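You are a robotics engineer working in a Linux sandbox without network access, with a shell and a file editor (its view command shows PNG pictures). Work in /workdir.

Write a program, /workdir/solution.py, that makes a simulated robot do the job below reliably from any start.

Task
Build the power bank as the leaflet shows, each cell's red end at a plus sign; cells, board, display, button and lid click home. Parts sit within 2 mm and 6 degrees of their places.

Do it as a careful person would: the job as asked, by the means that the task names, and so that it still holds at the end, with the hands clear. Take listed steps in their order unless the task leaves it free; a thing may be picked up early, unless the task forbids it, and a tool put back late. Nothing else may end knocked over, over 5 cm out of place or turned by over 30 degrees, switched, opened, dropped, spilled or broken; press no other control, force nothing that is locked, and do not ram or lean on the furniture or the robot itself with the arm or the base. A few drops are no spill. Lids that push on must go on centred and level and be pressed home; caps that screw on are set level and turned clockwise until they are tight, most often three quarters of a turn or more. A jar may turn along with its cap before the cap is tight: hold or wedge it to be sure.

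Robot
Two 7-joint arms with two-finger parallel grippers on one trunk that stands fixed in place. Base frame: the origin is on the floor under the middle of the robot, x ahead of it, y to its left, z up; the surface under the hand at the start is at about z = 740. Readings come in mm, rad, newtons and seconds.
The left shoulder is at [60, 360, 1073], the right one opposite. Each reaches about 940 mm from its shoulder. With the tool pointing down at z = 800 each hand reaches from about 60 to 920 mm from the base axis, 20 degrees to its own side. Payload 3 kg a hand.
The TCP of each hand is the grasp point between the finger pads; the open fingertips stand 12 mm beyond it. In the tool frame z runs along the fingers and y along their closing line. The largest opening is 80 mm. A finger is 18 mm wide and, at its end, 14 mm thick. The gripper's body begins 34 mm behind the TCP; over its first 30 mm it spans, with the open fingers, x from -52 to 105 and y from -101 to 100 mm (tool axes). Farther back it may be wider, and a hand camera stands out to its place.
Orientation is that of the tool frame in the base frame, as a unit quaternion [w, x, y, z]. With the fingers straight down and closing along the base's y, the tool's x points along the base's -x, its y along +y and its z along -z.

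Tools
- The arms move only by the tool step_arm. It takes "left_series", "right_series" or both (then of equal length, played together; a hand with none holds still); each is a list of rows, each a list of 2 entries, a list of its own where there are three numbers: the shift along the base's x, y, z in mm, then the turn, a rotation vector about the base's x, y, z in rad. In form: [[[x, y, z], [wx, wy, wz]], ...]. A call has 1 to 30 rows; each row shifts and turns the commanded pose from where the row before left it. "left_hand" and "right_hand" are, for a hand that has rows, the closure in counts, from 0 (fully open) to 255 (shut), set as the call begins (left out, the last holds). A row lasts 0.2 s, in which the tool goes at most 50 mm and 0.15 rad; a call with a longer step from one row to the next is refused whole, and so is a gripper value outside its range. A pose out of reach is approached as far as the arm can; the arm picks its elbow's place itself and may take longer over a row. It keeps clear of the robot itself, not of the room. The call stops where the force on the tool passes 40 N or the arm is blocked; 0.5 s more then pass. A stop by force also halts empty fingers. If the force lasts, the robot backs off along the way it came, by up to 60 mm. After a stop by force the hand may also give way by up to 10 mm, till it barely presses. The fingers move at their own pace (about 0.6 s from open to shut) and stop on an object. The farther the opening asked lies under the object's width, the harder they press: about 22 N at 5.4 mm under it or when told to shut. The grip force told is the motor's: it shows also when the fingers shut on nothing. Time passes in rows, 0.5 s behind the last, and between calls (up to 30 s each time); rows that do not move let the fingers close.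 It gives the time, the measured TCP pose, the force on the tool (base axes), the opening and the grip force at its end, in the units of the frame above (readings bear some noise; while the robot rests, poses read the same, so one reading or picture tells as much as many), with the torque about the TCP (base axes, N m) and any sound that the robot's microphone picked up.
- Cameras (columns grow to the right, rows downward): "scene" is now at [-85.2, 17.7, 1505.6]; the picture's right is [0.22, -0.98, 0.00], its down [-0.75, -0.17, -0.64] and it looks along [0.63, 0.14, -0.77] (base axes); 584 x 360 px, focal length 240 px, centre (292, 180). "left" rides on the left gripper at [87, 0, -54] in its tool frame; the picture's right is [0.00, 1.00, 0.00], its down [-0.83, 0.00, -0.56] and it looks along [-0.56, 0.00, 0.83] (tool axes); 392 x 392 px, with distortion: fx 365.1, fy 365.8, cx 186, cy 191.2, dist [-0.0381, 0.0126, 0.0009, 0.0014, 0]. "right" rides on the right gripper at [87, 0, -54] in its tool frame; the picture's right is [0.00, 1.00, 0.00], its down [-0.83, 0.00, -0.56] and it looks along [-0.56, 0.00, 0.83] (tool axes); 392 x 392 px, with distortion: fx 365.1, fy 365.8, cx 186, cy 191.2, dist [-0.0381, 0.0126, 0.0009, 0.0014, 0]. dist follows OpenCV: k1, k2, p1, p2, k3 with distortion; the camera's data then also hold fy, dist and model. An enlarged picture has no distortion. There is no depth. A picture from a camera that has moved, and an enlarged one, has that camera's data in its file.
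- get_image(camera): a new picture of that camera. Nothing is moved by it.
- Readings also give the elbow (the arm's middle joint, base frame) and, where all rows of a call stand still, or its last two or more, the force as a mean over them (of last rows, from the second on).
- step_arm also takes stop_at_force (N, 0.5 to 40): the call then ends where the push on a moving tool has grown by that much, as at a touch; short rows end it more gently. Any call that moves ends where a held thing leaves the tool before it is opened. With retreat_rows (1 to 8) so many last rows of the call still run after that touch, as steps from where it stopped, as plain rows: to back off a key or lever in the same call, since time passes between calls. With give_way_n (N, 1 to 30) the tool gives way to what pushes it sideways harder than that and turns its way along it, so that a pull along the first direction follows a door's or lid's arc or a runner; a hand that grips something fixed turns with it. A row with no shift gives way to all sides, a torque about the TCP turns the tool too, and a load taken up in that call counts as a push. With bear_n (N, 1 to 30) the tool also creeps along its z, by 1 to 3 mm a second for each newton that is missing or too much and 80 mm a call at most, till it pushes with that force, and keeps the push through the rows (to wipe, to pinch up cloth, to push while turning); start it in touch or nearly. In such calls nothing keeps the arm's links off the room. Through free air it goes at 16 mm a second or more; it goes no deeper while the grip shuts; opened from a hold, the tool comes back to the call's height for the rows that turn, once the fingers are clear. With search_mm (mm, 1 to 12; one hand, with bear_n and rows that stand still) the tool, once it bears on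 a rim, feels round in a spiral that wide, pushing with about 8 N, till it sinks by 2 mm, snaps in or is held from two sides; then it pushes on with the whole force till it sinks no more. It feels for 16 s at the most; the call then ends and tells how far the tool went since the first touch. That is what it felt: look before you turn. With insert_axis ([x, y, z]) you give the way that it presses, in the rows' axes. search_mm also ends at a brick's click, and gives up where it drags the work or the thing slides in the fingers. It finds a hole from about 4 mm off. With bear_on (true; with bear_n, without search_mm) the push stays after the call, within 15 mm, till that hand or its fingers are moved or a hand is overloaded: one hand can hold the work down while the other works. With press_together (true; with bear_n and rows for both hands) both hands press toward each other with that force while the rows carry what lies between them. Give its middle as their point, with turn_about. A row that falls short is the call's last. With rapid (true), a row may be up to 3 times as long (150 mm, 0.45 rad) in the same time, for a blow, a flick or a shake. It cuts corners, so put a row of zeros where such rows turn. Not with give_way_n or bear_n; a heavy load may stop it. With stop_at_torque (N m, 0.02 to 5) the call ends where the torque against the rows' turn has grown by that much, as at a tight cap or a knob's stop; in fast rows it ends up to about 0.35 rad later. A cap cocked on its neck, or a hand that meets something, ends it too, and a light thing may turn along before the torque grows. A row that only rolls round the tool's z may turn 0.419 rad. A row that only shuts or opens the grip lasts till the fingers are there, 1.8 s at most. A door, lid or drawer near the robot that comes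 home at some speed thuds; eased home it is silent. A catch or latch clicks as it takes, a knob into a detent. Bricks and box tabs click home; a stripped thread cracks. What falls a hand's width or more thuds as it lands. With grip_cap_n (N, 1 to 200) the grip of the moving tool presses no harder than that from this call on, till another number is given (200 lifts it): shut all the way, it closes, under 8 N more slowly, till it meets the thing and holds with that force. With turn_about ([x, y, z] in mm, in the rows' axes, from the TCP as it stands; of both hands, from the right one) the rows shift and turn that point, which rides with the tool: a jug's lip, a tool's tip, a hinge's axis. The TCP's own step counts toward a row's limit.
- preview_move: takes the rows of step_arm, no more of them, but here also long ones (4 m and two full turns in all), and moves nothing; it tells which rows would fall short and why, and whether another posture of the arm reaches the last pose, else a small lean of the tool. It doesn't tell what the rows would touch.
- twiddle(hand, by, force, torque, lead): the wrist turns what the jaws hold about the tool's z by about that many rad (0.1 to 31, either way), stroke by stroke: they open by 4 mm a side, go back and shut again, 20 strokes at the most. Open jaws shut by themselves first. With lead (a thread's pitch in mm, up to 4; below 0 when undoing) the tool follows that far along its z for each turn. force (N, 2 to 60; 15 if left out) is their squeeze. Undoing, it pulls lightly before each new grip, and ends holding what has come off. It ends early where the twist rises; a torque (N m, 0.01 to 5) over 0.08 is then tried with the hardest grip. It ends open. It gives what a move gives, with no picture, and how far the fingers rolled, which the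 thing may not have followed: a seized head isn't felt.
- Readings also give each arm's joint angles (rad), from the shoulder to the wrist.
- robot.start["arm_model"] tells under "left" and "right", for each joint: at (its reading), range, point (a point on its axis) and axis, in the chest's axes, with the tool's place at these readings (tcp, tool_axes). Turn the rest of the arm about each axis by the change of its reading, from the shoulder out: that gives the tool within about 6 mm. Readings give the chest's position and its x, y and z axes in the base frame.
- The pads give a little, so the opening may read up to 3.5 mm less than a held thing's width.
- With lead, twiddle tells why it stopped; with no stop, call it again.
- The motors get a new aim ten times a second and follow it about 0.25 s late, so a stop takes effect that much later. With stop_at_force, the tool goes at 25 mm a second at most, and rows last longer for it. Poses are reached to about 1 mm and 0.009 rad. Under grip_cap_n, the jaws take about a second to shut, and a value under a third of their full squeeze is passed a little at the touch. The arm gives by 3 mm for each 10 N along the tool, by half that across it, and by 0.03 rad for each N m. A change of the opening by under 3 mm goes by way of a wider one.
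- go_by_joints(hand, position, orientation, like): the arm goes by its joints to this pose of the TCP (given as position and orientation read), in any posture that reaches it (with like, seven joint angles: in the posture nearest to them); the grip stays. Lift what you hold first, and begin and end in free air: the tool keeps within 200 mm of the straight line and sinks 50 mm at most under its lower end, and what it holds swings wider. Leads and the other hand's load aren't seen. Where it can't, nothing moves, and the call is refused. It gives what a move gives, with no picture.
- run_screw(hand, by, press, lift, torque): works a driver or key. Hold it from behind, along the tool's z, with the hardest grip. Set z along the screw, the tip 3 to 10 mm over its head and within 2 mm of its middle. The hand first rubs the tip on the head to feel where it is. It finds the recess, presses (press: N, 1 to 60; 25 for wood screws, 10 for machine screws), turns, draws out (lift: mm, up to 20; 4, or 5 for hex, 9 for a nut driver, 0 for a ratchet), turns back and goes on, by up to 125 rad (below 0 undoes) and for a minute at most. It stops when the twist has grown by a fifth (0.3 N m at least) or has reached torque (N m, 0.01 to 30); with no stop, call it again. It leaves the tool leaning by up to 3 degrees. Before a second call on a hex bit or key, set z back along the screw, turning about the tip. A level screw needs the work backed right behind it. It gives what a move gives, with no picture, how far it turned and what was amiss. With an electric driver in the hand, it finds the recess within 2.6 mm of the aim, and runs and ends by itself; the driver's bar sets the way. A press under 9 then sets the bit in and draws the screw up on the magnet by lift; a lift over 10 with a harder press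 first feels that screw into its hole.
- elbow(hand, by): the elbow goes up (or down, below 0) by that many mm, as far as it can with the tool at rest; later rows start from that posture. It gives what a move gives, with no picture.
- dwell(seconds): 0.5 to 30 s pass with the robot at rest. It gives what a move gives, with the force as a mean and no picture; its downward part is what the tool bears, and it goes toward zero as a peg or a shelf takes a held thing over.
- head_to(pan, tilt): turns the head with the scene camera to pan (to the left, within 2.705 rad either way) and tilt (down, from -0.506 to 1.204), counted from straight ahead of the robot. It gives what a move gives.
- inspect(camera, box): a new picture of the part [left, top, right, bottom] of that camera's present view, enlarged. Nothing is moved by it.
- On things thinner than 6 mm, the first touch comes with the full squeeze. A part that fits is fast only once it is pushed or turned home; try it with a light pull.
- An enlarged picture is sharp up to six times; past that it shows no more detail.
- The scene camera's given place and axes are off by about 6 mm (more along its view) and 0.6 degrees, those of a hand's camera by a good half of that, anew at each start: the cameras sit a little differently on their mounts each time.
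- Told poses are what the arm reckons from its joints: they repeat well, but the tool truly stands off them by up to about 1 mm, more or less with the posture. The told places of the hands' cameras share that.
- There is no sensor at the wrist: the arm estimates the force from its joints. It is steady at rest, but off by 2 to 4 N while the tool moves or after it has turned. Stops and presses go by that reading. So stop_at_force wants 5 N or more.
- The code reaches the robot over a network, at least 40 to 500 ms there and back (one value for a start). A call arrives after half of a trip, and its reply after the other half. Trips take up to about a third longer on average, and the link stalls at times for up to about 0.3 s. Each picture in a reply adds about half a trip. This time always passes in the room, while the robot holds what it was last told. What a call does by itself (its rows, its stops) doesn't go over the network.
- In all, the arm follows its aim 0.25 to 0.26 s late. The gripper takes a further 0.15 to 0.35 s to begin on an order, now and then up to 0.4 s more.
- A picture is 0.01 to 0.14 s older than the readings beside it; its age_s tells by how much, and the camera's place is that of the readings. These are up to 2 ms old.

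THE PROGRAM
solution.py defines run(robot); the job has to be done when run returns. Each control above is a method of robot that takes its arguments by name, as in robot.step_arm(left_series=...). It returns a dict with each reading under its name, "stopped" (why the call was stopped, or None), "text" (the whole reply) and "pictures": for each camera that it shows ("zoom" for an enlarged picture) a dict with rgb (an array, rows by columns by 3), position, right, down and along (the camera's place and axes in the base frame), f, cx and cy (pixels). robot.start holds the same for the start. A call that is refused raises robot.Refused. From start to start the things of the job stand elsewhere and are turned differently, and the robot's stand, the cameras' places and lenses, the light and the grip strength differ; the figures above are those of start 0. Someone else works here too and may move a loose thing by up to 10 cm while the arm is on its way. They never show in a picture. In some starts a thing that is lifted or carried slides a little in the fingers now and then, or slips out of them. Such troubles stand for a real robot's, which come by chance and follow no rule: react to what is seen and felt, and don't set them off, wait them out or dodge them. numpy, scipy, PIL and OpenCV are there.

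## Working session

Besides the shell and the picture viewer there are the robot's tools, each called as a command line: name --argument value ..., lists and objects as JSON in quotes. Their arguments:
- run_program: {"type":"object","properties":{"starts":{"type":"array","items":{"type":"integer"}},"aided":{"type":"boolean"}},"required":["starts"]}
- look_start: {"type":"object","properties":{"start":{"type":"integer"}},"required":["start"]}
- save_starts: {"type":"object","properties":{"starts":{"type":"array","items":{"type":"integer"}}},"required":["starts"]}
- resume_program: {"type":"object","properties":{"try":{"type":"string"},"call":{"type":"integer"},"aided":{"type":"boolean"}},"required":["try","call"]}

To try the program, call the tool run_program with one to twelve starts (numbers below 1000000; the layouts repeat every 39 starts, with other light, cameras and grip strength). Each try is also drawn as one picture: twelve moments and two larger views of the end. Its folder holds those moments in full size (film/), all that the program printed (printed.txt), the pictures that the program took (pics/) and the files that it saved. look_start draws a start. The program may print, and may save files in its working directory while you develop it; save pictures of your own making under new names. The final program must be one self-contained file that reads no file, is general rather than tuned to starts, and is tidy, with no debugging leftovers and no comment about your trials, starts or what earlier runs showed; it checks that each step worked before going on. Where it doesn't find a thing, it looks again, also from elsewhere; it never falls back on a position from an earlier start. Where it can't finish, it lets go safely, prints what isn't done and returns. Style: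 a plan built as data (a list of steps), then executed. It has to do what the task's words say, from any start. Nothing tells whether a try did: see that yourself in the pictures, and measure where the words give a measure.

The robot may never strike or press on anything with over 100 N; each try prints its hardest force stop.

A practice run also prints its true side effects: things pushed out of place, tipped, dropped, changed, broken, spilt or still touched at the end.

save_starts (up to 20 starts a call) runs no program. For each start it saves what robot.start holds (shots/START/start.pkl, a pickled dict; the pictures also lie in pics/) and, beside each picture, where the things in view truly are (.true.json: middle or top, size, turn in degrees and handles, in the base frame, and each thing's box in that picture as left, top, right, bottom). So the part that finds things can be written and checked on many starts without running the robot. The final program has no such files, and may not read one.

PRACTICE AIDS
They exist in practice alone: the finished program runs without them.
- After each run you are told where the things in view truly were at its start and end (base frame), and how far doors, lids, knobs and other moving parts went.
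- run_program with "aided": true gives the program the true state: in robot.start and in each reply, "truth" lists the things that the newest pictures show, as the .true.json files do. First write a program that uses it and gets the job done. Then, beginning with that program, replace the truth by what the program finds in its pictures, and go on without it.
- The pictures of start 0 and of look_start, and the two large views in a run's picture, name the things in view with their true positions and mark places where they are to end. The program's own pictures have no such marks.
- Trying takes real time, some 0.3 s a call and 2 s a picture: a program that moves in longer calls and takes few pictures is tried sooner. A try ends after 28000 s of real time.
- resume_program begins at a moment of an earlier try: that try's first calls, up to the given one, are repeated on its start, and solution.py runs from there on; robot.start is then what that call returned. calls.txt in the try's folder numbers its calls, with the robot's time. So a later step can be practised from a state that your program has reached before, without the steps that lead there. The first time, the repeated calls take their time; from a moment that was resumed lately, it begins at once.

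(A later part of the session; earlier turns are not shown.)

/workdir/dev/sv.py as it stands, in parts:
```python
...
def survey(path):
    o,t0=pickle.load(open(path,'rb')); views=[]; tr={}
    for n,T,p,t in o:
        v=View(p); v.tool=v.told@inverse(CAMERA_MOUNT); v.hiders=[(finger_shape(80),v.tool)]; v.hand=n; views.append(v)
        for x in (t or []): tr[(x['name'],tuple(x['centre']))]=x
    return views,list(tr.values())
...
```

```bash
cd /workdir && cat src/20_shapes.py src/25_finding.py src/30_hand.py
```

```text
# ---------------------------------------------------------------- the kit (mm, z = 0 at a part's underside)

FLOOR = 1.57
CHANNEL = 11.11
PLUS_MARKS = (-25.94, 44.68)
MINUS_MARKS = (-74.01, -3.43)
CELL_RADIUS = 9.17
SOCKET = (-3.63, 6.0)
SWITCH = (-3.63, -13.05)
SIDES = (-1, 1)


def case_shape():
    s = Shape(6.0)
    s.block((-92, 92), (-24.3, 24.3), (0, FLOOR))
    long, wide = 4.06, 0.95
    arm = np.array([(long, -wide), (long, wide), (wide, wide)])
    cross = np.concatenate([arm @ about_z(a)[:2, :2].T for a in (0, 90, 180, 270)])
    for k in SIDES:
        s.block((-92, 92), (k * 20.75, k * 24.32), (0, 9))
        s.block((-92, 92), (k * 20.75, k * 21.86), (9, 10.75), "t")
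        s.line((-92, k * 24.32, 9), (92, k * 24.32, 9))
        s.line((-92, k * 21.86, 9), (92, k * 21.86, 9))
        for x in (-92, 92):
            s.line((x, k * 24.32, FLOOR), (x, k * 24.32, 9))
            s.line((x, k * 21.86, 9), (x, k * 24.32, 9))
        s.block((k * 91.2, k * 91.9), (-18.3, 18.3), (FLOOR, 5.6))
        s.line((k * 91.9, -18.3, 5.6), (k * 91.9, 18.3, 5.6))
        for x in MINUS_MARKS:
            s.patch(2, FLOOR, (x - wide, x + wide), (k * CHANNEL - long, k * CHANNEL + long))
        for x in PLUS_MARKS:
            s.loop([(x + a, k * CHANNEL + b, FLOOR) for a, b in cross])
        for x in (61, 79):
            s.ring(2, 5.58, (x, k * 15), 2.56, 10)
            s.rod(2, (FLOOR, 5.58), (x, k * 15), 2.56)
        s.block((55.7, 84.4), (k * 19.3, k * 20.75), (FLOOR, 7.5))
    for xs in ((-84.88, -83.02), (53.9, 55.73)):
        s.block(xs, (-20.69, 20.69), (FLOOR, 14.31), "t")
    for xs in ((-83.02, -16.81), (-12.36, 53.9)):
        s.block(xs, (-1.48, 1.48), (FLOOR, 10.75), "t")
    s.block((83.4, 84.38), (-19.3, 19.3), (FLOOR, 8.02))
    s.line((84.38, -19.3, 8.02), (84.38, 19.3, 8.02))
    s.paint("cream", (-92, 92), (-24.3, 24.3), (0, 8), 12)
    return s


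def bridge_shape():
    s = Shape(3.5)
    s.block((-1.84, 1.84), (-20.3, 20.3), (0, 17.0), "tbu")
    for x, y in product((-1.84, 1.84), (-CHANNEL, CHANNEL)):
        s.ring(0, x, (y, 9.17), 4.58, 14)
    s.paint("yellow", (-1.84, 1.84), (-20.3, 20.3), (0, 17.0), 5)
    return s


def torch_shape():
    s = Shape(3.5)
    s.block((-2.3, 2.3), (-20.3, 20.3), (0, 18.7), "tbu")
    for x in (-2.3, 2.3):
        s.ring(0, x, (0, 9.35), 6.6, 16)
        s.ring(0, x, (0, 9.35), 3.55, 12)
    s.paint("orange", (-2.3, 2.3), (-20.3, 20.3), (0, 18.7), 5)
    return s


def port_shape():
    s = Shape(3.5)
    s.block((-2.3, 2.3), (-20.3, 20.3), (0, 18.7), "tbu")
    for x, k in product((-2.3, 2.3), SIDES):
        s.patch(0, x, (k * 2.64, k * 16.45), (5.4, 11.1))
        s.patch(0, x, (k * 3.45, k * 15.65), (6.2, 10.3))
    s.paint("black", (-2.3, 2.3), (-20.3, 20.3), (0, 18.7), 5)
    return s


def cell_shape():
    """The cell lies along x about its middle, the red end toward +x."""
    s = Shape(5.0)
    s.rod(0, (-32.2, 32.2), (0, 0), 8.75)
    s.rod(0, (-31.7, 31.7), (0, 0), CELL_RADIUS, (-31, 31))
    s.ring(0, 24.3, (0, 0), CELL_RADIUS, 24)
    for x in (-32.2, 32.2):
        s.ring(0, x, (0, 0), 8.75, 24)
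    s.paint_round("red", 0, (24.3, 32.2), CELL_RADIUS, 3)
    s.paint_round("green", 0, (-32.2, 24.3), CELL_RADIUS, 8)
    return s


def board_shape():
    s = Shape(3.5)
    s.block((-12.98, 12.98), (-19.03, 19.03), (0.1, 1.04), "tb")
    xs, ys = (-12.06, 4.85), (-5.38, 17.94)
    s.block(xs, ys, (1.04, 9.28), "bu")
    s.patch(2, 11.04, xs, ys)
    for x in (xs[0], xs[1] - 0.8):
        s.block((x, x + 0.8), ys, (9.28, 11.04))
    for y in (ys[0], ys[1] - 0.8):
        s.block(xs, (y, y + 0.8), (9.28, 11.04))
    for k in range(-4, 5):
        s.ring(2, 9.28, (SOCKET[0], SOCKET[1] + 2 * k), 0.66, 4)
    s.block((SWITCH[0] - 3.89, SWITCH[0] + 3.89), (SWITCH[1] - 3.89, SWITCH[1] + 3.89), (1.04, 8.82), "tu")
    s.rod(2, (8.82, 13), SWITCH, 1.81, (8.82, 10.8))
    for k in SIDES:
        s.block((6.05, 12.92), (k * 3.12, k * 15.88), (1.04, 6.66), "tu")
    s.paint("blue", (-12.98, 12.98), (-19.03, 19.03), (0.1, 1.04), 2.6, "z")
    s.paint("dark", xs, ys, (1.04, 11.04), 6)
    for k in SIDES:
        s.paint("light", (6.05, 12.92), (k * 3.12, k * 15.88), (1.04, 6.66), 4, "z")
    return s


def display_shape():
    s = Shape(3.0)
    s.block((-6.96, 6.96), (-10.5, 10.5), (0, 4.92), "tbu")
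    s.patch(2, 4.92, (-6.03, 6.03), (-9.55, 9.55))
    for k in (-1.5, -0.5, 0.5, 1.5):
        s.patch(2, 4.92, (-3.6, 3.6), (k * 4.05 - 1.45, k * 4.05 + 1.45))
    s.paint("cream", (-6.96, 6.96), (-10.5, 10.5), (0.8, 4.92), 2.2, "xy")
    s.paint("screen", (-6.03, 6.03), (-9.55, 9.55), (4.0, 4.92), 3, "z")
    return s


def button_shape():
    s = Shape(2.5)
    s.rod(2, (0, 8.9), (0, 0), 5.22, (0.7, 8.5))
    s.rod(2, (0, 9.7), (0, 0), 4.44)
    s.ring(2, 9.7, (0, 0), 4.44, 16)
    s.ring(2, 0, (0, 0), 5.22, 16)
    s.paint_round("red", 2, (0, 9.7), 5.22, 3)
    s.paint("red", (-4.2, 4.2), (-4.2, 4.2), (0, 9.7), 2.8, "z")
    return s


def lid_shape():
    s = Shape(6.0)
    s.block((-91.95, 91.95), (-24.12, 24.12), (11.5, 13.5), "t")
    for k in SIDES:
        s.block((-91.95, 91.95), (k * 22.2, k * 24.12), (0, 13.5))
        s.line((-91.95, k * 24.12, 0), (91.95, k * 24.12, 0))
        for x in (-91.95, 91.95):
            s.line((x, k * 24.12, 0), (x, k * 24.12, 13.5))
    s.ring(2, 13.5, (66.37, SWITCH[1]), 5.71, 16)
    s.patch(2, 13.5, (59.93, 72.81), (-3.96, 15.94))
    s.paint("dark", (-91.95, 91.95), (-24.12, 24.12), (0, 13.5), 12)
    return s


def finger_shape(opening):
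    """Both fingers in the tool frame, with the edges that the hand's own camera sees on them."""
    s = Shape(3.0)
    for k in SIDES:
        def y(outward):
            return k * (opening / 2 + outward)
        s.block((-9, 8.8), (y(-0.6), y(14.3)), (-5.5, 9.8))
        s.block((-6, 6), (y(-0.6), y(14.3)), (9.8, 12))
        s.block((-11, 11), (y(7), y(22)), (-34, -5.5))
        s.line((8.8, y(9.45), -5), (8.8, y(9.45), 8))
        s.line((8.8, y(14.3), -5), (8.8, y(14.3), 8))
        s.line((8.8, y(1), 9.75), (8.8, y(13), 9.75))
        s.line((8.8, y(1), -5.35), (8.8, y(7.5), -5.35))
    return s
# ---------------------------------------------------------------- finding things by their colours

TABLE = 740.0

# Against the mat: log red/green, log blue/green, how far both may be off, least and most log brightness.
COLOURS = {
    "mat": (0.0, 0.0, 0.15, -1.3, 0.8),
    "green": (-0.42, -0.28, 0.28, -1.0, 0.8),
    "red": (1.35, 0.0, 0.48, -1.2, 0.7),
    "yellow": (0.58, -0.72, 0.33, -0.7, 0.9),
    "orange": (0.95, -0.52, 0.24, -0.6, 0.9),
    "blue": (0.05, 0.47, 0.24, -1.2, 0.4),
    "cream": (0.42, 0.03, 0.07, -0.3, 1.2),
    "light": (0.35, 0.1, 0.14, 0.1, 1.2),
    "dark": (0.33, 0.16, 0.15, -2.5, 0.28),
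    "black": (0.33, 0.14, 0.22, -2.5, -0.4),
    "screen": (0.14, -0.05, 0.2, -1.5, 0.2),
}


def read_colours(view):
    """Gives the view a map (0 to 1) for each colour, and one of where nothing known stands in front."""
    height, width = view.rgb.shape[:2]
    pixels = np.dstack(np.meshgrid(np.arange(0, width, 4), np.arange(0, height, 4))).astype(float)
    points = view.on_level(pixels.reshape(-1, 2), TABLE)
    hidden = np.zeros(len(points), bool)
    for solid, place in view.hiders:
        hidden |= solid.hides(apply(inverse(place), points), apply(inverse(place), view.eye), 1.5)
    view.open = cv2.resize(np.float32(~hidden).reshape(pixels.shape[:2]), (width, height), interpolation=cv2.INTER_NEAREST)
    logs = np.log(view.smooth + 4)
    tone = np.dstack([logs[..., 0] - logs[..., 1], logs[..., 2] - logs[..., 1], logs.mean(2)])
    mat = np.array([-0.4, -0.1, 4.4], np.float32)
    for radius in (0.25, 0.1, 0.07):
        near = (np.linalg.norm(tone[..., :2] - mat[:2], axis=2) < radius) & (tone[..., 2] > 3.4)
        mat = np.median(tone[near], 0) if near.sum() > 200 else mat
    red, blue, bright = np.moveaxis(tone - mat, 2, 0)
    view.colours = {
        name: np.exp(-0.7 * (np.hypot(red - r, blue - b) / off) ** 4) * view.open
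        * np.clip(np.minimum(bright - least, most - bright) / 0.15 + 0.5, 0, 1)
        for name, (r, b, off, least, most) in COLOURS.items()}
    return view


def pick_values(image, pixels):
    """An image's values at these pixels, 0 outside of it."""
    grid = np.asarray(pixels, np.float32).reshape(len(pixels), -1, 2)
    return cv2.remap(image, grid, None, cv2.INTER_LINEAR).reshape(pixels.shape[:-1])


class Bench:
    """The table from above: where its mat lies bare, and where the leaflets rise from it."""

    PITCH = 4.0
    XS, YS = np.arange(280, 1004, PITCH), np.arange(-620, 704, PITCH)
    LEAFLET_SLOPE, LEAFLET_HEIGHT = 0.36, 280.0
    SIDE_ROOM = 120.0

    def __init__(self, views):
        points = np.dstack([*np.meshgrid(self.XS, self.YS, indexing="ij"), np.full((len(self.XS), len(self.YS)), TABLE)])
        mat, cream = (np.max([pick_values(v.colours[c], v.project(points)) for v in views], 0) > 0.6 for c in ("mat", "cream"))
        mat = ndimage.binary_opening(mat)
        mat_ahead = ndimage.maximum_filter1d(mat, 20, axis=0, mode="constant", origin=-10)
        paper = cream & ~mat_ahead
        paper[-1] = True
        self.foot = ndimage.grey_closing(self.XS[paper.argmax(0)] - self.PITCH, 52, mode="nearest")
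        self.foot = ndimage.minimum_filter1d(self.foot, 7)
        patches = ndimage.label(mat & (self.XS[:, None] < self.foot))[0]
        own = patches == np.bincount(patches[patches > 0], minlength=2).argmax()
        self.room = ndimage.distance_transform_edt(own) * self.PITCH
        self.front, self.left = self.XS[own.any(1).argmax()], self.YS[::-1][own.any(0)[::-1].argmax()]

    def room_at(self, points):
        """How far these points lie within bare mat."""
        cells = (points[..., :2] - [self.XS[0], self.YS[0]]) / self.PITCH
        return ndimage.map_coordinates(self.room, np.moveaxis(cells, -1, 0), order=1)

    def wall_gap(self, points):
        """How far these points stay in front of the leaflets, and clear of the room's side."""
        height = points[..., 2] - TABLE
        face = np.interp(points[..., 1], self.YS, self.foot) + height * self.LEAFLET_SLOPE
        ahead = np.maximum(face - points[..., 0], height - self.LEAFLET_HEIGHT)
        return np.minimum(ahead, self.left + self.SIDE_ROOM - points[..., 1])

    def holds(self, points):
        return (points[..., 0] > self.front - 25) & (self.wall_gap(points) > 0)


class Pattern:
    """A shape's colours as it rests on the table, and a halo round it that lacks its first colour."""

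    def __init__(self, shape, rest):
        corners = apply(rest, shape.corners())
        low, high = corners.min(0), corners.max(0)
        self.rest = shifted(rest, -np.r_[(low + high)[:2] / 2, low[2]])
        self.size = np.linalg.norm((high - low)[:2])
        self.key, self.spots = next(iter(shape.spots)), {}
        for colour, spots in shape.spots.items():
            outward = unit(spots[:, 3:])
            bare = ~shape.hides(spots[:, :3] + 0.5 * outward, 1e4 * rest[2, :3], -0.2) | (np.abs(outward @ rest[2, :3]) < 0.5)
            spots = spots[bare & (outward @ rest[2, :3] > -0.5)]
            if len(spots):
                self.spots[colour] = apply(self.rest, spots[:, :3]), spots[:, 3:] @ rest[:3, :3].T
        half = (high - low) / 2 + 2.5 + 0.45 * (high - low)[2]
        halo = Shape(half[:2].sum() / 7)
        halo.patch(2, (high - low)[2] / 2, (-half[0], half[0]), (-half[1], half[1]))
        self.halo = halo.ends.mean(1)

    def pose(self, place):
        return flat(*place) @ self.rest

    def merit(self, places, views):
        """How well (1 at most) the views show this pattern at each of these places: x, y, z, yaw."""
        turns = Rotation.from_euler("z", places[:, 3:], degrees=True).as_matrix().astype(np.float32)
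        sums = np.zeros((3, len(self.spots) + 1, len(places)))
        for view in views:
            margin = 0.5 * self.size * view.f / np.maximum(view.depth(places[:, :3]), 50)
            some = view.within(view.project(places[:, :3]), -margin[:, None])
            if not some.any():
                continue
            R, origin = turns[some], places[some, None, :3]
            toward = np.einsum("kji,kj->ki", R, unit(view.eye - origin[:, 0]))
            for k, (colour, (points, normals)) in enumerate([*self.spots.items(), (self.key, (self.halo, None))]):
                pixels = view.project(points @ R.transpose(0, 2, 1) + origin)
                area = np.ones(pixels.shape[:2]) if normals is None else np.maximum(toward @ normals.T, 0)
                sums[0, k, some] += (area * pick_values(view.colours[colour], pixels)).sum(1)
                sums[1, k, some] += (area * pick_values(view.open, pixels)).sum(1)
                sums[2, k, some] = np.maximum(sums[2, k, some], area.sum(1))
        found, shown, whole = sums
        share = (1.25 * found - 0.25 * shown) / np.maximum(np.maximum(shown, whole), 1e-6)
        weight = whole[:-1] ** 0.3 + 1e-6
        return (share[:-1] * weight).sum(0) / weight.sum(0) - found[-1] / np.maximum(shown[-1], 4)

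    def seeds(self, view, bench, rng):
        """Places that set a spot of the first colour on a pixel of that colour, lone patches favoured."""
        key = np.float32(view.colours[self.key] > 0.5)
        window = int(1.5 * self.size * view.f / (view.eye[2] - TABLE)) | 1
        rows, columns = np.nonzero(key)
        pixels = np.c_[columns, rows]
        chance = bench.holds(view.on_level(pixels, TABLE + 8)) / (cv2.blur(key, (window, window))[rows, columns] + 0.004)
        count = int(min(400 * chance.sum() / window ** 2, 2500))
        if count == 0:
            return np.zeros((0, 4))
        pixels = pixels[rng.choice(len(pixels), count, p=chance / chance.sum())]
        spots = rng.choice(self.spots[self.key][0], count)
        yaws, levels = rng.uniform(-180, 180, count), TABLE + np.maximum(rng.uniform(-7, 14, count), 0)
        offsets = Rotation.from_euler("z", yaws[:, None], degrees=True).apply(spots)
        return np.c_[view.on_level(pixels, (levels + spots[:, 2])[:, None]) - offsets, yaws]

    def find(self, views, bench, most):
        """The best places for this pattern that lie apart, as fits with their merit for support."""
        rng = np.random.default_rng(0)
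        places = np.concatenate([self.seeds(view, bench, rng) for view in views])
        if not len(places):
            return []
        merit = self.merit(places, views)
        spread = np.array([0.07 * self.size, 0.07 * self.size, 3.5, 16])
        for count, tries in ((8 * most + 16, 30), (4 * most + 8, 50), (2 * most + 4, 80), (most + 2, 80), (most + 1, 80)):
            places = places[self.apart(places, merit, count, 45)]
            trials = places[:, None] + rng.normal(size=(len(places), tries, 4)) * spread
            trials[:, 0] = places
            trials[..., 2] = np.clip(trials[..., 2], TABLE, TABLE + 24)
            merits = self.merit(trials.reshape(-1, 4), views).reshape(-1, tries) - 0.002 * (trials[..., 2] - TABLE)
            places, merit, spread = trials[np.arange(len(places)), merits.argmax(1)], merits.max(1), spread * 0.6
        return [Fit(self.pose(places[k]), float(merit[k])) for k in self.apart(places, merit, most, 180)]

    def apart(self, places, merit, count, degrees):
        """The best few places, of which no two are both near and turned alike."""
        chosen, left = [], np.argsort(-merit)
        while len(left) and len(chosen) < count:
            chosen.append(left[0])
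            away = places[left] - places[left[0]]
            left = left[(np.linalg.norm(away[:, :2], axis=1) > min(0.3 * self.size, 40)) | (np.abs(wrap(away[:, 3])) > degrees)]
        return chosen
# ---------------------------------------------------------------- the hands

FINGERS_DOWN = np.diag([-1.0, 1.0, -1.0])
CAMERA_MOUNT = pose(np.array([[0, -0.82687, -0.56239], [1, 0, 0], [0, -0.56239, 0.82687]]), (86.5, 0, -53.1))
FINGERTIP = 12.0
STILL = [[0.0, 0.0, 0.0], [0.0, 0.0, 0.0]]


def tool_pose(p, heading, lean=(0, 0, 0)):
    """The tool at p, fingers down; at heading 0 its camera is on the robot's side."""
    return pose(turn(lean) @ about_z(heading) @ FINGERS_DOWN, p)


def heading_and_lean(T):
    axis = np.cross(-UP, T[:3, 2])
    lean = unit(axis) * np.arctan2(np.linalg.norm(axis), -T[2, 2])
    return yaw_of(turn(-lean) @ T[:3, :3] @ FINGERS_DOWN), lean


class Hand:
    """One arm with its gripper and camera. Poses are in the frame in which its camera is told."""

    def __init__(self, robot, name):
        self.robot, self.name = robot, name
        self.side = 1 if name == "left" else -1
        self.shoulder = np.array([60.0, 360.0 * self.side, 1073.0])
        self.reading = robot.start
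        self.offset = np.zeros(3)
        self.correction = np.eye(4)
        self.calibrated = False
        self.lens = robot.start["pictures"][name]

    def read(self, what):
        return np.array(self.reading[f"{self.name}_{what}"], float)

    @property
    def T(self):
        w, x, y, z = self.read("orientation")
        return pose(Rotation.from_quat([x, y, z, w]).as_matrix(), self.read("position") + self.offset)

    @property
    def opening(self):
        return float(self.read("gripper_width"))

    def bearing(self, p):
        return np.degrees(np.arctan2(p[1] - self.shoulder[1], p[0] - self.shoulder[0]))

    def twist(self, T):
        """Degrees that the wrist is turned from the middle of its range at this pose."""
        return wrap(heading_and_lean(T)[0] - self.bearing(T[:3, 3]) + 45 * self.side)

    def play(self, rows, opening=None, **options):
        """Plays rows and returns whether they ran to their end."""
        if opening is not None:
            options[f"{self.name}_hand"] = int(np.clip(round(255 * (1 - opening / 80)), 0, 255))
        for start in range(0, len(rows), 30):
            self.reading = self.robot.step_arm(**{f"{self.name}_series": rows[start:start + 30]}, **options)
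            if self.reading["stopped"]:
                return False
        return True

    def rows_to(self, goal, start, stride, swing=7.0):
        """Rows along a straight line, the wrist turning the way that keeps it within its range."""
        (heading, lean), (goal_heading, goal_lean) = heading_and_lean(start), heading_and_lean(goal)
        roll = self.twist(goal) - self.twist(start) + self.bearing(goal[:3, 3]) - self.bearing(start[:3, 3])
        way = goal[:3, 3] - start[:3, 3]
        arc = abs(roll) + np.degrees(np.linalg.norm(goal_lean - lean))
        count = int(max(np.linalg.norm(way) / stride, arc / swing)) + 1
        weights = np.r_[0.5, np.ones(count - 1), 0.5] if count > 2 else np.ones(count)
        shares = np.r_[0, np.cumsum(weights)] / weights.sum()
        stops = [tool_pose(start[:3, 3] + s * way, heading + s * roll, lean + s * (goal_lean - lean)) for s in shares]
        return [[(b[:3, 3] - a[:3, 3]).tolist(), rotvec(b[:3, :3] @ a[:3, :3].T).tolist()] for a, b in zip(stops, stops[1:])]

    def move(self, *goals, stride=45.0, rest=4, **options):
        rows, start = [], self.T
        for goal in goals:
            rows, start = rows + self.rows_to(goal, start, stride), goal
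        return self.play(rows + [STILL] * rest, **options)

    def miss(self, goal):
        return np.linalg.norm(goal[:3, 3] - self.T[:3, 3])

    def set_opening(self, opening, rest=4):
        self.play([STILL] * rest, opening=opening)

    def look(self, points=None, border=0.0):
        """A picture from the hand's camera, enlarged to these points and a border in mm around them."""
        height, width = self.lens["rgb"].shape[:2]
        box = np.array([0, 0, width, height])
        if points is not None:
            q = apply(inverse(self.T @ CAMERA_MOUNT @ self.correction), points)
            q[:, 2] = np.maximum(q[:, 2], 30)
            pixels = np.array([self.lens["cx"], self.lens["cy"]]) + self.lens["f"] * q[:, :2] / q[:, 2:]
            pad = border * self.lens["f"] / q[:, 2:]
            low, high = np.maximum((pixels - pad).min(0), 0), np.minimum((pixels + pad).max(0), box[2:])
            side = np.clip((high - low).max(), width / 6, min(width, height))
            corner = np.clip((low + high - side) / 2, 0, box[2:] - side)
            box = np.r_[corner, corner + side]
        picture = self.robot.inspect(camera=self.name, box=[int(round(v)) for v in box])["pictures"]["zoom"]
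        view = View(picture, self.correction)
        view.tool = view.told @ inverse(CAMERA_MOUNT)
        view.hiders = [(finger_shape(self.opening), view.tool)]
        self.offset = view.tool[:3, 3] - self.read("position")
        return view
```

```bash
cd /workdir && cat dev/dettest.py dev/sv.py dev/logview.py dev/exp4.py dev/exp1.py dev/layouts.py dev/build.sh; ls runs; ls runs/013_start65
```

```text
import sys,time; sys.path.insert(0,'/workdir/dev')
from sv import *
K={'power bank case':case_shape(),'power bank lid':lid_shape(),'round cell':cell_shape(),'charging board':board_shape(),'contact bridge':bridge_shape(),'port plate':port_shape(),'torch plate':torch_shape(),'charge display':display_shape(),'button cap':button_shape()}
for s in sys.argv[1:]:
    V,tr=survey(f'runs/013_start{s}/survey.pkl'); t0=time.time()
    for v in V: read_colours(v)
    B=Bench(V); print('==',s,'front',B.front,'left',B.left,'foot',B.foot[30:300:20].astype(int).tolist(),round(time.time()-t0,1))
    for n,S in K.items():
        t0=time.time(); P=Pattern(S,np.eye(4)); F=P.find(V,B,6 if 'cell' in n else 3); out=[]
        for f in F:
            m=apply(f.T,S.middle()); c=[t for t in tr if t['name']==n]; t=min(c,key=lambda t:np.linalg.norm(m-t['centre'])) if c else None
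            e=m-t['centre'] if t else np.ones(3)*999
            out.append(f"{f.support:.2f}"+(f"[{e[0]:.0f},{e[1]:.0f},{e[2]:.0f}|{wrap(yaw_of(f.T)-t['yaw'],360 if n in('round cell','charging board') else 180):.0f}]" if np.linalg.norm(e)<25 else f'(x {m[0]:.0f},{m[1]:.0f})'))
        print(f'{n:16s}{time.time()-t0:.1f}s',*out)
import sys,json; sys.path.insert(0,'/workdir/dev')
from logview import *
def survey(path):
    o,t0=pickle.load(open(path,'rb')); views=[]; tr={}
    for n,T,p,t in o:
        v=View(p); v.tool=v.told@inverse(CAMERA_MOUNT); v.hiders=[(finger_shape(80),v.tool)]; v.hand=n; views.append(v)
        for x in (t or []): tr[(x['name'],tuple(x['centre']))]=x
    return views,list(tr.values())
if __name__=='__main__':
    ims=[]
    for s in sys.argv[1:]:
        V,tr=survey(f'runs/013_start{s}/survey.pkl'); ims+=[V[i].rgb[::-1,::-1,::-1].copy() for i in (5,6,1,2,4,7,0,3)]
    sheet(ims,4,'tmp/v.png',392)
import sys,pickle,glob
sys.path.insert(0,'/workdir')
src='\n'.join(open(f).read() for f in sorted(glob.glob('/workdir/src/[0-3]*.py')))
exec(src)
def sheet(ims,cols,out,size=320):
    ims=[cv2.resize(i,(size,int(size*i.shape[0]/i.shape[1])),interpolation=cv2.INTER_AREA) for i in ims]
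    h=max(i.shape[0] for i in ims); rows=(len(ims)+cols-1)//cols
    M=np.zeros((rows*h,cols*size,3),np.uint8)
    for k,i in enumerate(ims): M[k//cols*h:k//cols*h+i.shape[0],k%cols*size:(k%cols+1)*size]=i
    cv2.imwrite(out,M)
if __name__=='__main__':
    L=pickle.load(open(sys.argv[1],'rb')); ims=[]
    for i in map(int,sys.argv[4:]):
        im=np.ascontiguousarray(L[i][1]['rgb'][...,::-1]); cv2.putText(im,f'{i} {L[i][0]}',(5,25),0,.9,(0,255,255),2); ims.append(im)
    sheet(ims,int(sys.argv[2]),'/workdir/tmp/v.png',int(sys.argv[3]))
import pickle
def run(robot):
    H={n:Hand(robot,n) for n in('left','right')}; out=[]; L,R=H['left'],H['right']; txt=[]
    park=lambda h: h.move(tool_pose((430,520*h.side,980),0),rest=0)
    park(L)
    for h,st in ((R,[(397,-60),(607,-60),(607,-300),(397,-300)]),(L,[(397,420),(607,420),(607,180),(397,180)])):
        for x,y in st:
            h.move(tool_pose((x,y,937),0),rest=4)
            r=robot.inspect(camera=h.name,box=[0,0,392,392]); out.append((h.name,h.T,r['pictures']['zoom'],r.get('truth')))
        if h is R: park(h)
    pickle.dump((out,robot.start.get('truth')),open('survey.pkl','wb'))
    if abs(robot.start['left_position'][0]*10)%3<1.5:
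      h=L; h.move(tool_pose((550,300,850),0))
      def ok(T):
        mid=shifted(T,[0,0,40]); return robot.preview_move(left_series=h.rows_to(mid,h.T,300,50)+h.rows_to(T,mid,300,50))['text']
      for lean in (0,10,20,30):
        for d in range(780+lean*3,830+lean*4,10):
            b=np.radians(-20); t=ok(tool_pose((60+d*np.cos(b),360+d*np.sin(b),755),-20,np.radians(lean)*np.array([np.sin(b),-np.cos(b),0])))
            if 'every' not in t: txt.append(f'lean {lean} d {d} {t[:150]}'); break
      for x,y in ((380,-100),(380,100),(380,300),(450,-100),(450,100),(550,-100),(550,100),(650,-100)):
        line=''
        for tw in range(-160,161,40):
            T=tool_pose((x,y,755),0); T=tool_pose((x,y,755),tw-h.twist(T)); t=ok(T); line+='.' if 'every' in t else 'X'
            if 'every' not in t: txt.append(f'   {x} {y} {tw} {t[:200]}')
        txt.append(f'{x} {y} {line}')
      open('reach.txt','w').write('\n'.join(txt))
import pickle
LOG=[]
def grip_pose(along,tips,centre=(0,0),flip=False):
    return tool_pose((centre[0],centre[1],tips+FINGERTIP),(90 if along=='x' else 0)+180*flip)
def say(*a): print(*[np.round(x,2).tolist() if isinstance(x,(np.ndarray,float)) else x for x in a])
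def six(T): return np.r_[T[:3,3],np.degrees(rotvec(T))]
def status(h,tag):
    r=h.reading; extra=[l for l in r['text'].split('\n') if not l.startswith(('left','right','chest','head','time'))]
    say('   ',tag,h.T[:3,3],'F',h.read('contact_force'),'w',h.opening,float(h.read('grasp_force')),r['stopped'],extra)
def keep(tag,v,items): LOG.append((tag,dict(rgb=v.rgb,f=v.f,cx=v.centre[0],cy=v.centre[1],position=v.T[:3,3],right=v.T[:3,0],down=v.T[:3,1],along=v.T[:3,2]),v.tool,items))
CASE=case_shape()
def calibrate(h,C,others=()):
    head=min((yaw_of(C)+90,yaw_of(C)-90),key=lambda a:abs(wrap(a)))
    T=tool_pose(C[:3,3]+[0,0,150],head); T=shifted(T,about_z(head)@[10,0,0])
    h.move(T,opening=30,rest=6)
    vf=h.look(apply(h.T,[(9,-30,-6),(9,30,12)]),8); vf.hiders=[]
    vs=[h.look(apply(C,[(k*92,-25,0),(k*92,25,10),(k*10,-25,0),(k*10,25,10)]),10) for k in SIDES]
    F=finger_shape(h.opening)
    for it in range(2):
        f=fit(F,vf.tool,[vf],3.5 if it==0 else .5,(.01,.01,.5),axes=vf.tool[:3,:3])
        h.correction=inverse(vf.told)@vf.tool@inverse(f.T)@vf.T
        for v in vs+[vf]: v.T=v.told@h.correction
        c=fit(CASE,C,vs,2 if it==0 else .7,(.5,.5,1),others); 
        level=turn(np.cross(c.T[:3,2],UP)); W=pose(level,vs[0].eye-level@vs[0].eye)
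        h.correction=inverse(vs[0].told)@W@vs[0].T; C=W@c.T
        for v in vs+[vf]: v.T=v.told@h.correction
        say('calib',h.name,six(h.correction),f.support,f.count,c.support,c.count,six(C))
    f=fit(F,vf.tool,[vf],.5,.001); h.correction=inverse(vf.told)@vf.tool@inverse(f.T)@vf.T
    for v in vs+[vf]: v.T=v.told@h.correction
    c=fit(CASE,C,vs,.7,(0,0,.3),others); say('calib',six(h.correction),six(c.T))
    keep('fing',vf,[]); keep('case',vs[0],[]); keep('case',vs[1],[])
    return c.T
def run(robot):
    try: main(robot)
    finally: pickle.dump(LOG,open('log.pkl','wb'))
def main(robot):
    H={n:Hand(robot,n) for n in('left','right')}
    park=lambda h: h.move(shifted(h.T,[0,0,max(0,880-h.T[2,3])]),tool_pose((480,500*h.side,950),0),rest=0)
    C=flat(559,104,740,-81); placed=[]
    jobs=[('bridge','right',bridge_shape(),flat(583,-106,744,-75),flat(-14.62,0,FLOOR),('y',10.5),41,0,11),
      ('cell1','left',cell_shape(),flat(549,273,753,-88),flat(-49.85,CHANNEL,10.75),('x',3.5),65,5.0,18),
      ('cell2','left',cell_shape(),flat(419,247,749,102),flat(-49.85,-CHANNEL,10.75),('x',3.5),65,5.0,18),
      ('cell3','left',cell_shape(),flat(551,440,749,-2),flat(20.55,CHANNEL,10.75),('x',3.5),65,6.3,18),
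      ('cell4','left',cell_shape(),flat(751,317,749,78),flat(20.55,-CHANNEL,10.75),('x',3.5),65,6.3,18),
      ('board','right',board_shape(),flat(473,-8,740,-53),flat(70,0,5.58),('y',5.8,(-3.6,0.5)),35,0,10),
      ('display','right',display_shape(),flat(529,-194,751,-75),flat(70+SOCKET[0],SOCKET[1],5.58+9.28),('y',2.0),21,2.1,4),
      ('button','right',button_shape(),flat(456,-182,751,-75),flat(70+SWITCH[0],SWITCH[1],5.58+9.3),('y',5.7),10.4,0,5),
      ('torch','right',torch_shape(),flat(604,-187,744,-75),flat(-88,0,FLOOR),('y',13.8),41,0,20),
      ('port','right',port_shape(),flat(594,-146,744,-75),flat(88,0,FLOOR),('y',12),41,0,20),
      ('lid','right',lid_shape(),flat(403,37,740,-112),flat(0,0,9),('y',4,(22,0)),48.4,0,17)]
    cur=None
    for name,hn,S,P,home,g,width,early,entry in jobs:
        h=H[hn]; say('=====',name)
        if cur is not h:
            park(H['left' if hn=='right' else 'right']); cur=h
            if not h.calibrated: C=calibrate(h,C,[(s,C@t) for s,t in placed]); h.calibrated=True
        G=min((grip_pose(*g,flip=f) if len(g)==3 else grip_pose(*g,(0,0),f) for f in (False,True)),key=lambda G:max(abs(h.twist(P@G)),abs(h.twist(C@home@G))))
        if name=='lid': G=grip_pose('y',4,(22,0),False)
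        say('twists',h.twist(P@G),h.twist(C@home@G))
        op=min(80,width+14)
        over=shifted(P@G,[0,0,50]); side=over[:3,0]*-45
        h.move(shifted(h.T,[0,0,max(0,820-h.T[2,3])]),shifted(over,side+[0,0,15]),opening=op,rest=6)
        v1=h.look(apply(P,S.corners()),6)
        h.move(shifted(P@G,[0,0,30]),rest=6)
        v2=h.look(apply(P,S.corners()),6)
        f=fit(S,P,[v1,v2],1.2,(0,0,1.) if name!='button' else 0); say('found',six(f.T),f.support,f.count,'single',fit(S,f.T,[v1],1.,0).T[:3,3],fit(S,f.T,[v2],1.,0).T[:3,3]); P=f.T
        keep(name+' v1',v1,[(name,P)]); keep(name+' v2',v2,[(name,P)])
        h.move(shifted(P@G,[0,0,8]),stride=15); h.move(P@G,stride=5); say('grasp err',six(inverse(P@G)@h.T))
        h.set_opening(0,7); status(h,'gripped'); grasp=inverse(h.T)@P
        h.move(shifted(h.T,[0,0,45]),stride=15,rest=0)
        hover=shifted(C@home@inverse(grasp),[0,0,entry+3])
        h.move(shifted(hover,[0,0,h.T[2,3]-hover[2,3]+10]),hover,stride=30,rest=6); status(h,'hover')
        for it in range(4):
            v=h.look(np.r_[apply(h.T@grasp,S.corners()),apply(C@home,S.corners())],18)
            f=fit(S,v.tool@grasp,[v],(1,.5,1),(1,3 if 'cell' not in name else 0,1),axes=v.tool[:3,:3]); grasp=inverse(v.tool)@f.T
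            oth=[(S,f.T)]+[(s,C@t) for s,t in placed]
            c=fit(CASE,C,[v],.7,(0,0,.3),oth); C=c.T
            keep(name+' hover',v,[(name,f.T),('case',C)])
            goal=shifted(C@home,[0,0,entry+3]); e=six(inverse(goal)@f.T)
            say('inhand',six(inverse(G@np.eye(4))@np.eye(4)@inverse(grasp)@np.eye(4)),round(f.support,2),f.count,'case',six(C)[[0,1,2,5]],round(c.support,2),c.count,'err',e)
            if np.abs(e[:2]).max()<.15 and np.abs(e[3:]).max()<.4: break
            h.move(goal@inverse(f.T)@h.T,stride=3,rest=5)
        end=shifted(C@home,[0,0,early])@inverse(grasp)
        h.move(shifted(end,[0,0,min(entry,6)]),stride=3,stop_at_force=8); say('mid err',six(inverse(C@home)@h.T@grasp)); status(h,'mid')
        h.move(end,stride=1,stop_at_force=8); say('end err',six(inverse(C@home)@h.T@grasp)); status(h,'end')
        if name in('board','button','lid'):
            h.play([STILL]*10,bear_n=15); say('bear',six(inverse(C@home)@h.T@grasp)); status(h,'bear')
            h.move(shifted(h.T,[0,0,3]),stride=1) if False else None
        h.set_opening(width+6,5); status(h,'open')
        h.move(shifted(h.T,[0,0,30]),stride=8,rest=6)
        def check(tag):
            v=h.look(apply(C@home,S.corners()),18); oth=[(s,C@t) for s,t in placed]
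            f=fit(S,C@home,[v],(.7,.7,2),(1,2,1) if 'cell' not in name else (0,2,1),[(CASE,C)]+oth,axes=C[:3,:3]); c=fit(CASE,C,[v],.7,(0,0,.3),oth+[(S,f.T)])
            say(tag,six(inverse(c.T@home)@f.T),round(f.support,2),f.count,'case',six(c.T)[[0,1,2,5]],round(c.support,2),c.count); keep(name+' '+tag,v,[(name,f.T),('case',c.T)])
        check('released')
        if name not in('bridge','torch','port'):
            top=S.corners()[:,2].max() if name!='board' else 11.04
            at=(SOCKET[0],9) if name=='board' else (0,0)
            Pp=C@home@tool_pose((*at,top+FINGERTIP),0); Pp[:3,:3]=end[:3,:3]
            h.move(shifted(Pp,[0,0,12]),opening=0,rest=5); h.move(shifted(Pp,[0,0,5]),stride=3)
            for k in range(12):
                h.move(shifted(h.T,[0,0,-1]),stride=1,rest=3,stop_at_force=30); say('   press dz',float(h.T[2,3]-Pp[2,3]),h.read('contact_force'),h.reading['stopped'],[l for l in h.reading['text'].split('\n') if not l.startswith(('left','right','chest','head','time'))])
                if h.read('contact_force')[2]>22 or h.reading['stopped']: break
            h.move(shifted(Pp,[0,0,30]),stride=8,opening=width+10,rest=6); check('pressed')
        placed.append((S,home))
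    park(h)
import json, numpy as np, cv2
def truth(s):
    T={}
    for c in ('scene','left','right'):
        for t in json.load(open(f'/workdir/shots/{s}/pics/000_{c}.true.json'))['things']:
            T[(t['name'],tuple(t['centre']))]=t
    return list(T.values())
if __name__=='__main__':
    col={'power bank case':(255,255,255),'round cell':(0,220,0),'charging board':(255,80,0),'power bank lid':(90,90,90),'contact bridge':(0,220,255),'port plate':(0,0,0),'torch plate':(0,120,255),'button cap':(0,0,255),'charge display':(200,255,200)}
    W,H=300,190;M=np.full((H*7,W*6,3),(70,90,50),np.uint8)
    for s in range(39):
        ox,oy=(s%6)*W,(s//6)*H
        T=sorted(truth(s),key=lambda t:(t['name'] in col,t['centre'][2]))
        for t in T:
            a=np.radians(t['yaw']);R=np.array([[np.cos(a),-np.sin(a)],[np.sin(a),np.cos(a)]])
            c=np.array([[1,1],[1,-1],[-1,-1],[-1,1]])*np.array(t['size'][:2])/2@R.T+t['centre'][:2]
            px=np.c_[(520-c[:,1])*.3,(950-c[:,0])*.3]
            sub=M[oy:oy+H,ox:ox+W]
            cv2.fillPoly(sub,[np.int32(px*16)],col.get(t['name'],(150,150,150)),cv2.LINE_AA,4)
            if t['name']=='power bank case':
                e=t['centre'][:2]+R[:,0]*75; cv2.circle(sub,(int((520-e[1])*.3),int((950-e[0])*.3)),3,(0,0,255),-1)
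        cv2.putText(M,str(s),(ox+3,oy+14),0,.5,(0,255,255));cv2.rectangle(M,(ox,oy),(ox+W,oy+H),(0,0,0))
    cv2.imwrite('/workdir/tmp/lay.png',M)
    import collections
    A=collections.defaultdict(list)
    for s in range(39):
        for t in truth(s): A[t['name']].append(t['centre']+[t['yaw'],t['tilt']])
    for k,v in A.items():
        v=np.array(v); print(k,len(v),v.min(0),v.max(0))
#!/bin/bash
# usage: build.sh [extra files]  -> solution.py from src/[0-3]* + extras, or all of src when no extras
cd /workdir
python3 - "$@" <<'P'
import sys,glob
extra=sys.argv[1:]
files=sorted(glob.glob('src/*.py'))
if extra and extra[0]=='--low': files=[f for f in files if f[4] in '0123']; extra=extra[1:]
open('solution.py','w').write('\n\n\n'.join(open(f).read().strip('\n') for f in files+extra)+'\n')
P
python3 -m py_compile solution.py && wc -l solution.py
002_start1
004_start0
005_start0
006_start0
007_start0
008_start18
009_start18
010_start18
011_start18
012_start39
012_start40
012_start41
013_start39
013_start51
013_start55
013_start65
013_start68
013_start71
calls.txt
film
film.png
pics
printed.txt
solution.py
survey.pkl
```

View /workdir/start0/pics/000_scene.png

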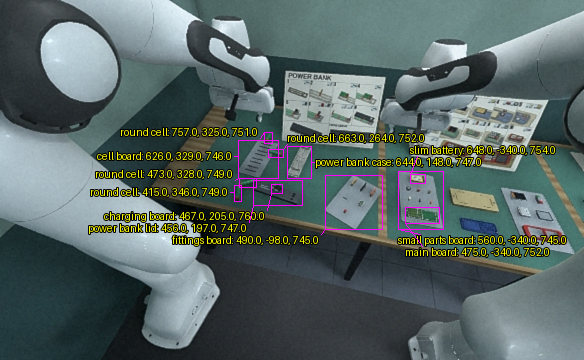

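```bash
cd /workdir && python3 dev/sv.py 65 && python3 dev/dettest.py 65 51
```

```text
== 65 front 356.0 left 464.0 foot [996, 996, 996, 828, 824, 824, 820, 820, 820, 996, 996, 996, 996, 996] 0.5
power bank case 0.2s 0.86[-1,3,-1|0] 0.57(x 501,32) 0.54(x 906,142)
power bank lid  0.2s 0.69[3,-3,-0|0] 0.34(x 883,49) 0.29(x 737,-93)
round cell      0.2s 0.80[1,-3,-4|0] 0.78[-1,-1,0|-0] 0.74[-3,0,2|7] 0.58[-2,-1,0|-1] 0.54[-7,-23,0|-39] 0.34(x 688,106)
charging board  0.1s 0.59[-1,-2,2|-5] 0.57(x 576,-206) 0.51(x 563,-203)
contact bridge  0.1s 0.50[-3,0,8|-1] 0.35(x 650,-423)
port plate      0.4s 0.75[-1,-0,5|-0] 0.46(x 593,-48)
torch plate     0.1s 0.61[-1,1,1|0] 0.36[-18,2,6|14]
charge display  0.5s 0.45(x 598,-71) 0.44(x 617,-57)
button cap      0.2s 0.80[-2,-1,4|-54]
== 51 front 504.0 left 512.0 foot [996, 996, 996, 996, 996, 976, 976, 976, 980, 980, 996, 996, 996, 996] 0.4
power bank case 0.2s 0.68[3,-6,-0|-0] 0.46(x 981,94)
power bank lid  0.2s 0.72[-7,-6,10|-1] 0.40(x 650,133) 0.24(x 517,34)
round cell      0.2s 0.76[-2,-5,0|1] 0.72[-2,-5,1|-2] 0.71[-2,-5,-0|1] 0.65[-16,-9,10|-1] 0.59[3,-4,0|-11] 0.37(x 827,277)
charging board  0.1s 0.46[-1,8,-2|-1] 0.26[-16,13,14|4] 0.15[12,16,-2|-14]
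contact bridge  0.1s 0.41(x 776,-376) 0.40(x 793,-387) 0.38(x 807,-406)
port plate      0.3s 0.77(x 900,-444) 0.76(x 963,-466)
torch plate     0.1s 0.21[4,6,-2|-9] 0.15[-8,9,6|-9] 0.12[18,4,-4|2]
charge display  0.3s 0.55(x 840,-384) 0.50(x 841,-414) 0.49(x 829,-387)
button cap      0.2s 0.72(x 589,282)
```

View /workdir/tmp/v.png

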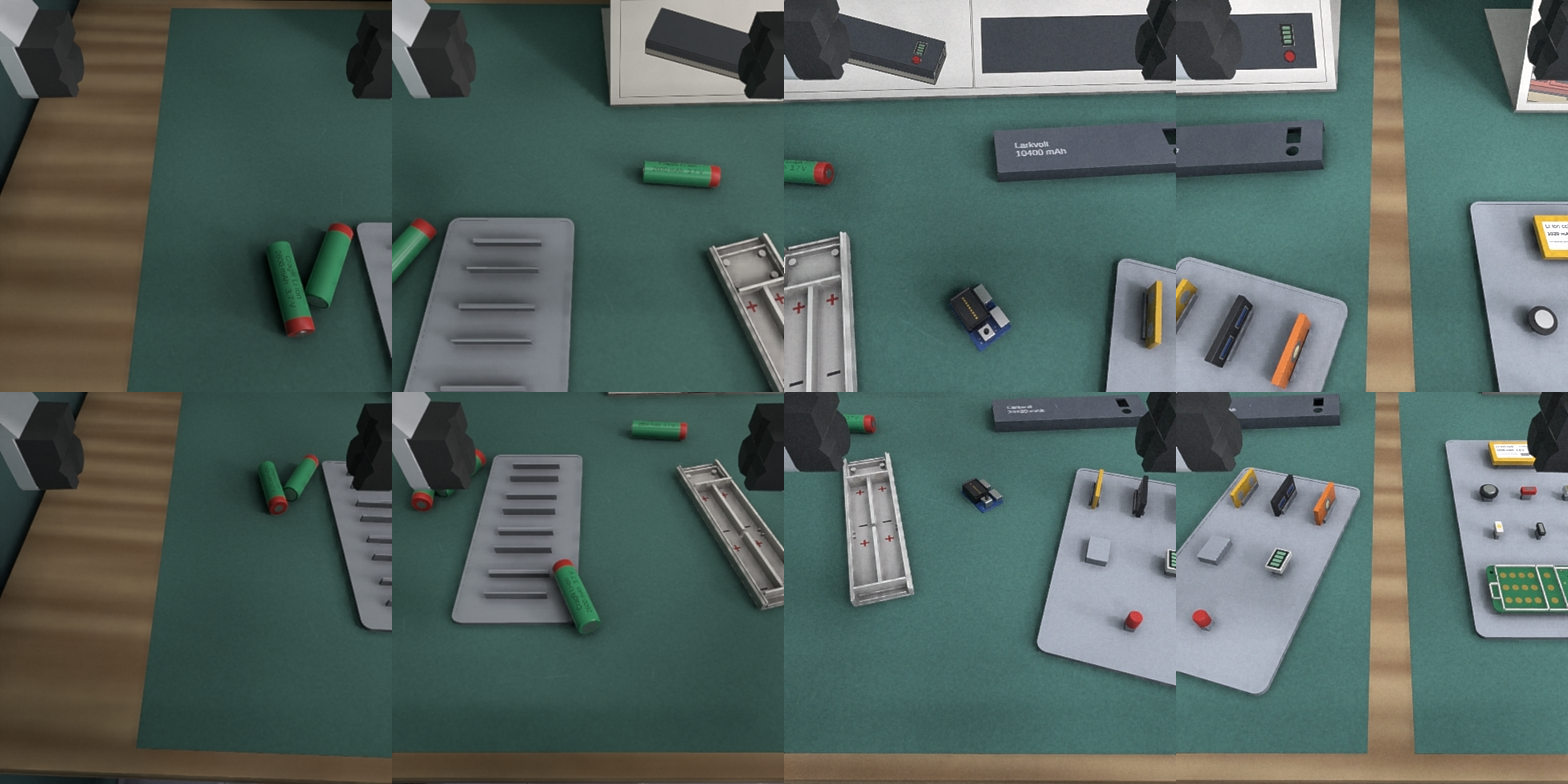

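```bash
cd /workdir && python3 dev/sv.py 51 && python3 - <<'E'
import sys; sys.path.insert(0,'dev')
from sv import *
V,tr=survey('runs/013_start51/survey.pkl')
for t in tr: print(t['name'],t['centre'],t['yaw'],t['size'])
E
```

```text
power bank case [791.0, 79.0, 747.0] 127.0 [184.0, 49.0, 15.0]
contact bridge [771.0, -69.0, 752.0] -55.0 [4.0, 41.0, 17.0]
port plate [795.0, -103.0, 753.0] -55.0 [5.0, 41.0, 19.0]
torch plate [819.0, -138.0, 753.0] -55.0 [5.0, 41.0, 19.0]
round cell [592.0, 317.0, 753.0] -83.0 [65.0, 18.0, 18.0]
round cell [642.0, 322.0, 753.0] -83.0 [65.0, 18.0, 18.0]
round cell [692.0, 328.0, 753.0] -83.0 [65.0, 18.0, 18.0]
round cell [860.0, 298.0, 749.0] -55.0 [65.0, 18.0, 18.0]
charging board [560.0, -133.0, 747.0] 133.0 [26.0, 38.0, 13.0]
charge display [751.0, -171.0, 754.0] -55.0 [14.0, 21.0, 5.0]
button cap [679.0, -185.0, 756.0] -55.0 [10.0, 10.0, 10.0]
power bank lid [604.0, 101.0, 747.0] 38.0 [184.0, 49.0, 14.0]
cell board [667.0, 325.0, 746.0] -83.0 [100.0, 220.0, 12.0]
fittings board [738.0, -144.0, 745.0] -55.0 [130.0, 220.0, 11.0]
main board [625.0, -390.0, 752.0] -90.0 [112.0, 45.0, 3.0]
torch lamp [688.0, -352.0, 754.0] -90.0 [6.0, 13.0, 5.0]
round loudspeaker [738.0, -352.0, 754.0] -90.0 [18.0, 18.0, 5.0]
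earpiece [688.0, -390.0, 753.0] -90.0 [6.0, 14.0, 3.0]
microphone [688.0, -430.0, 753.0] -90.0 [5.0, 12.0, 3.0]
back shell [625.0, -585.0, 745.0] -90.0 [118.0, 50.0, 11.0]
```

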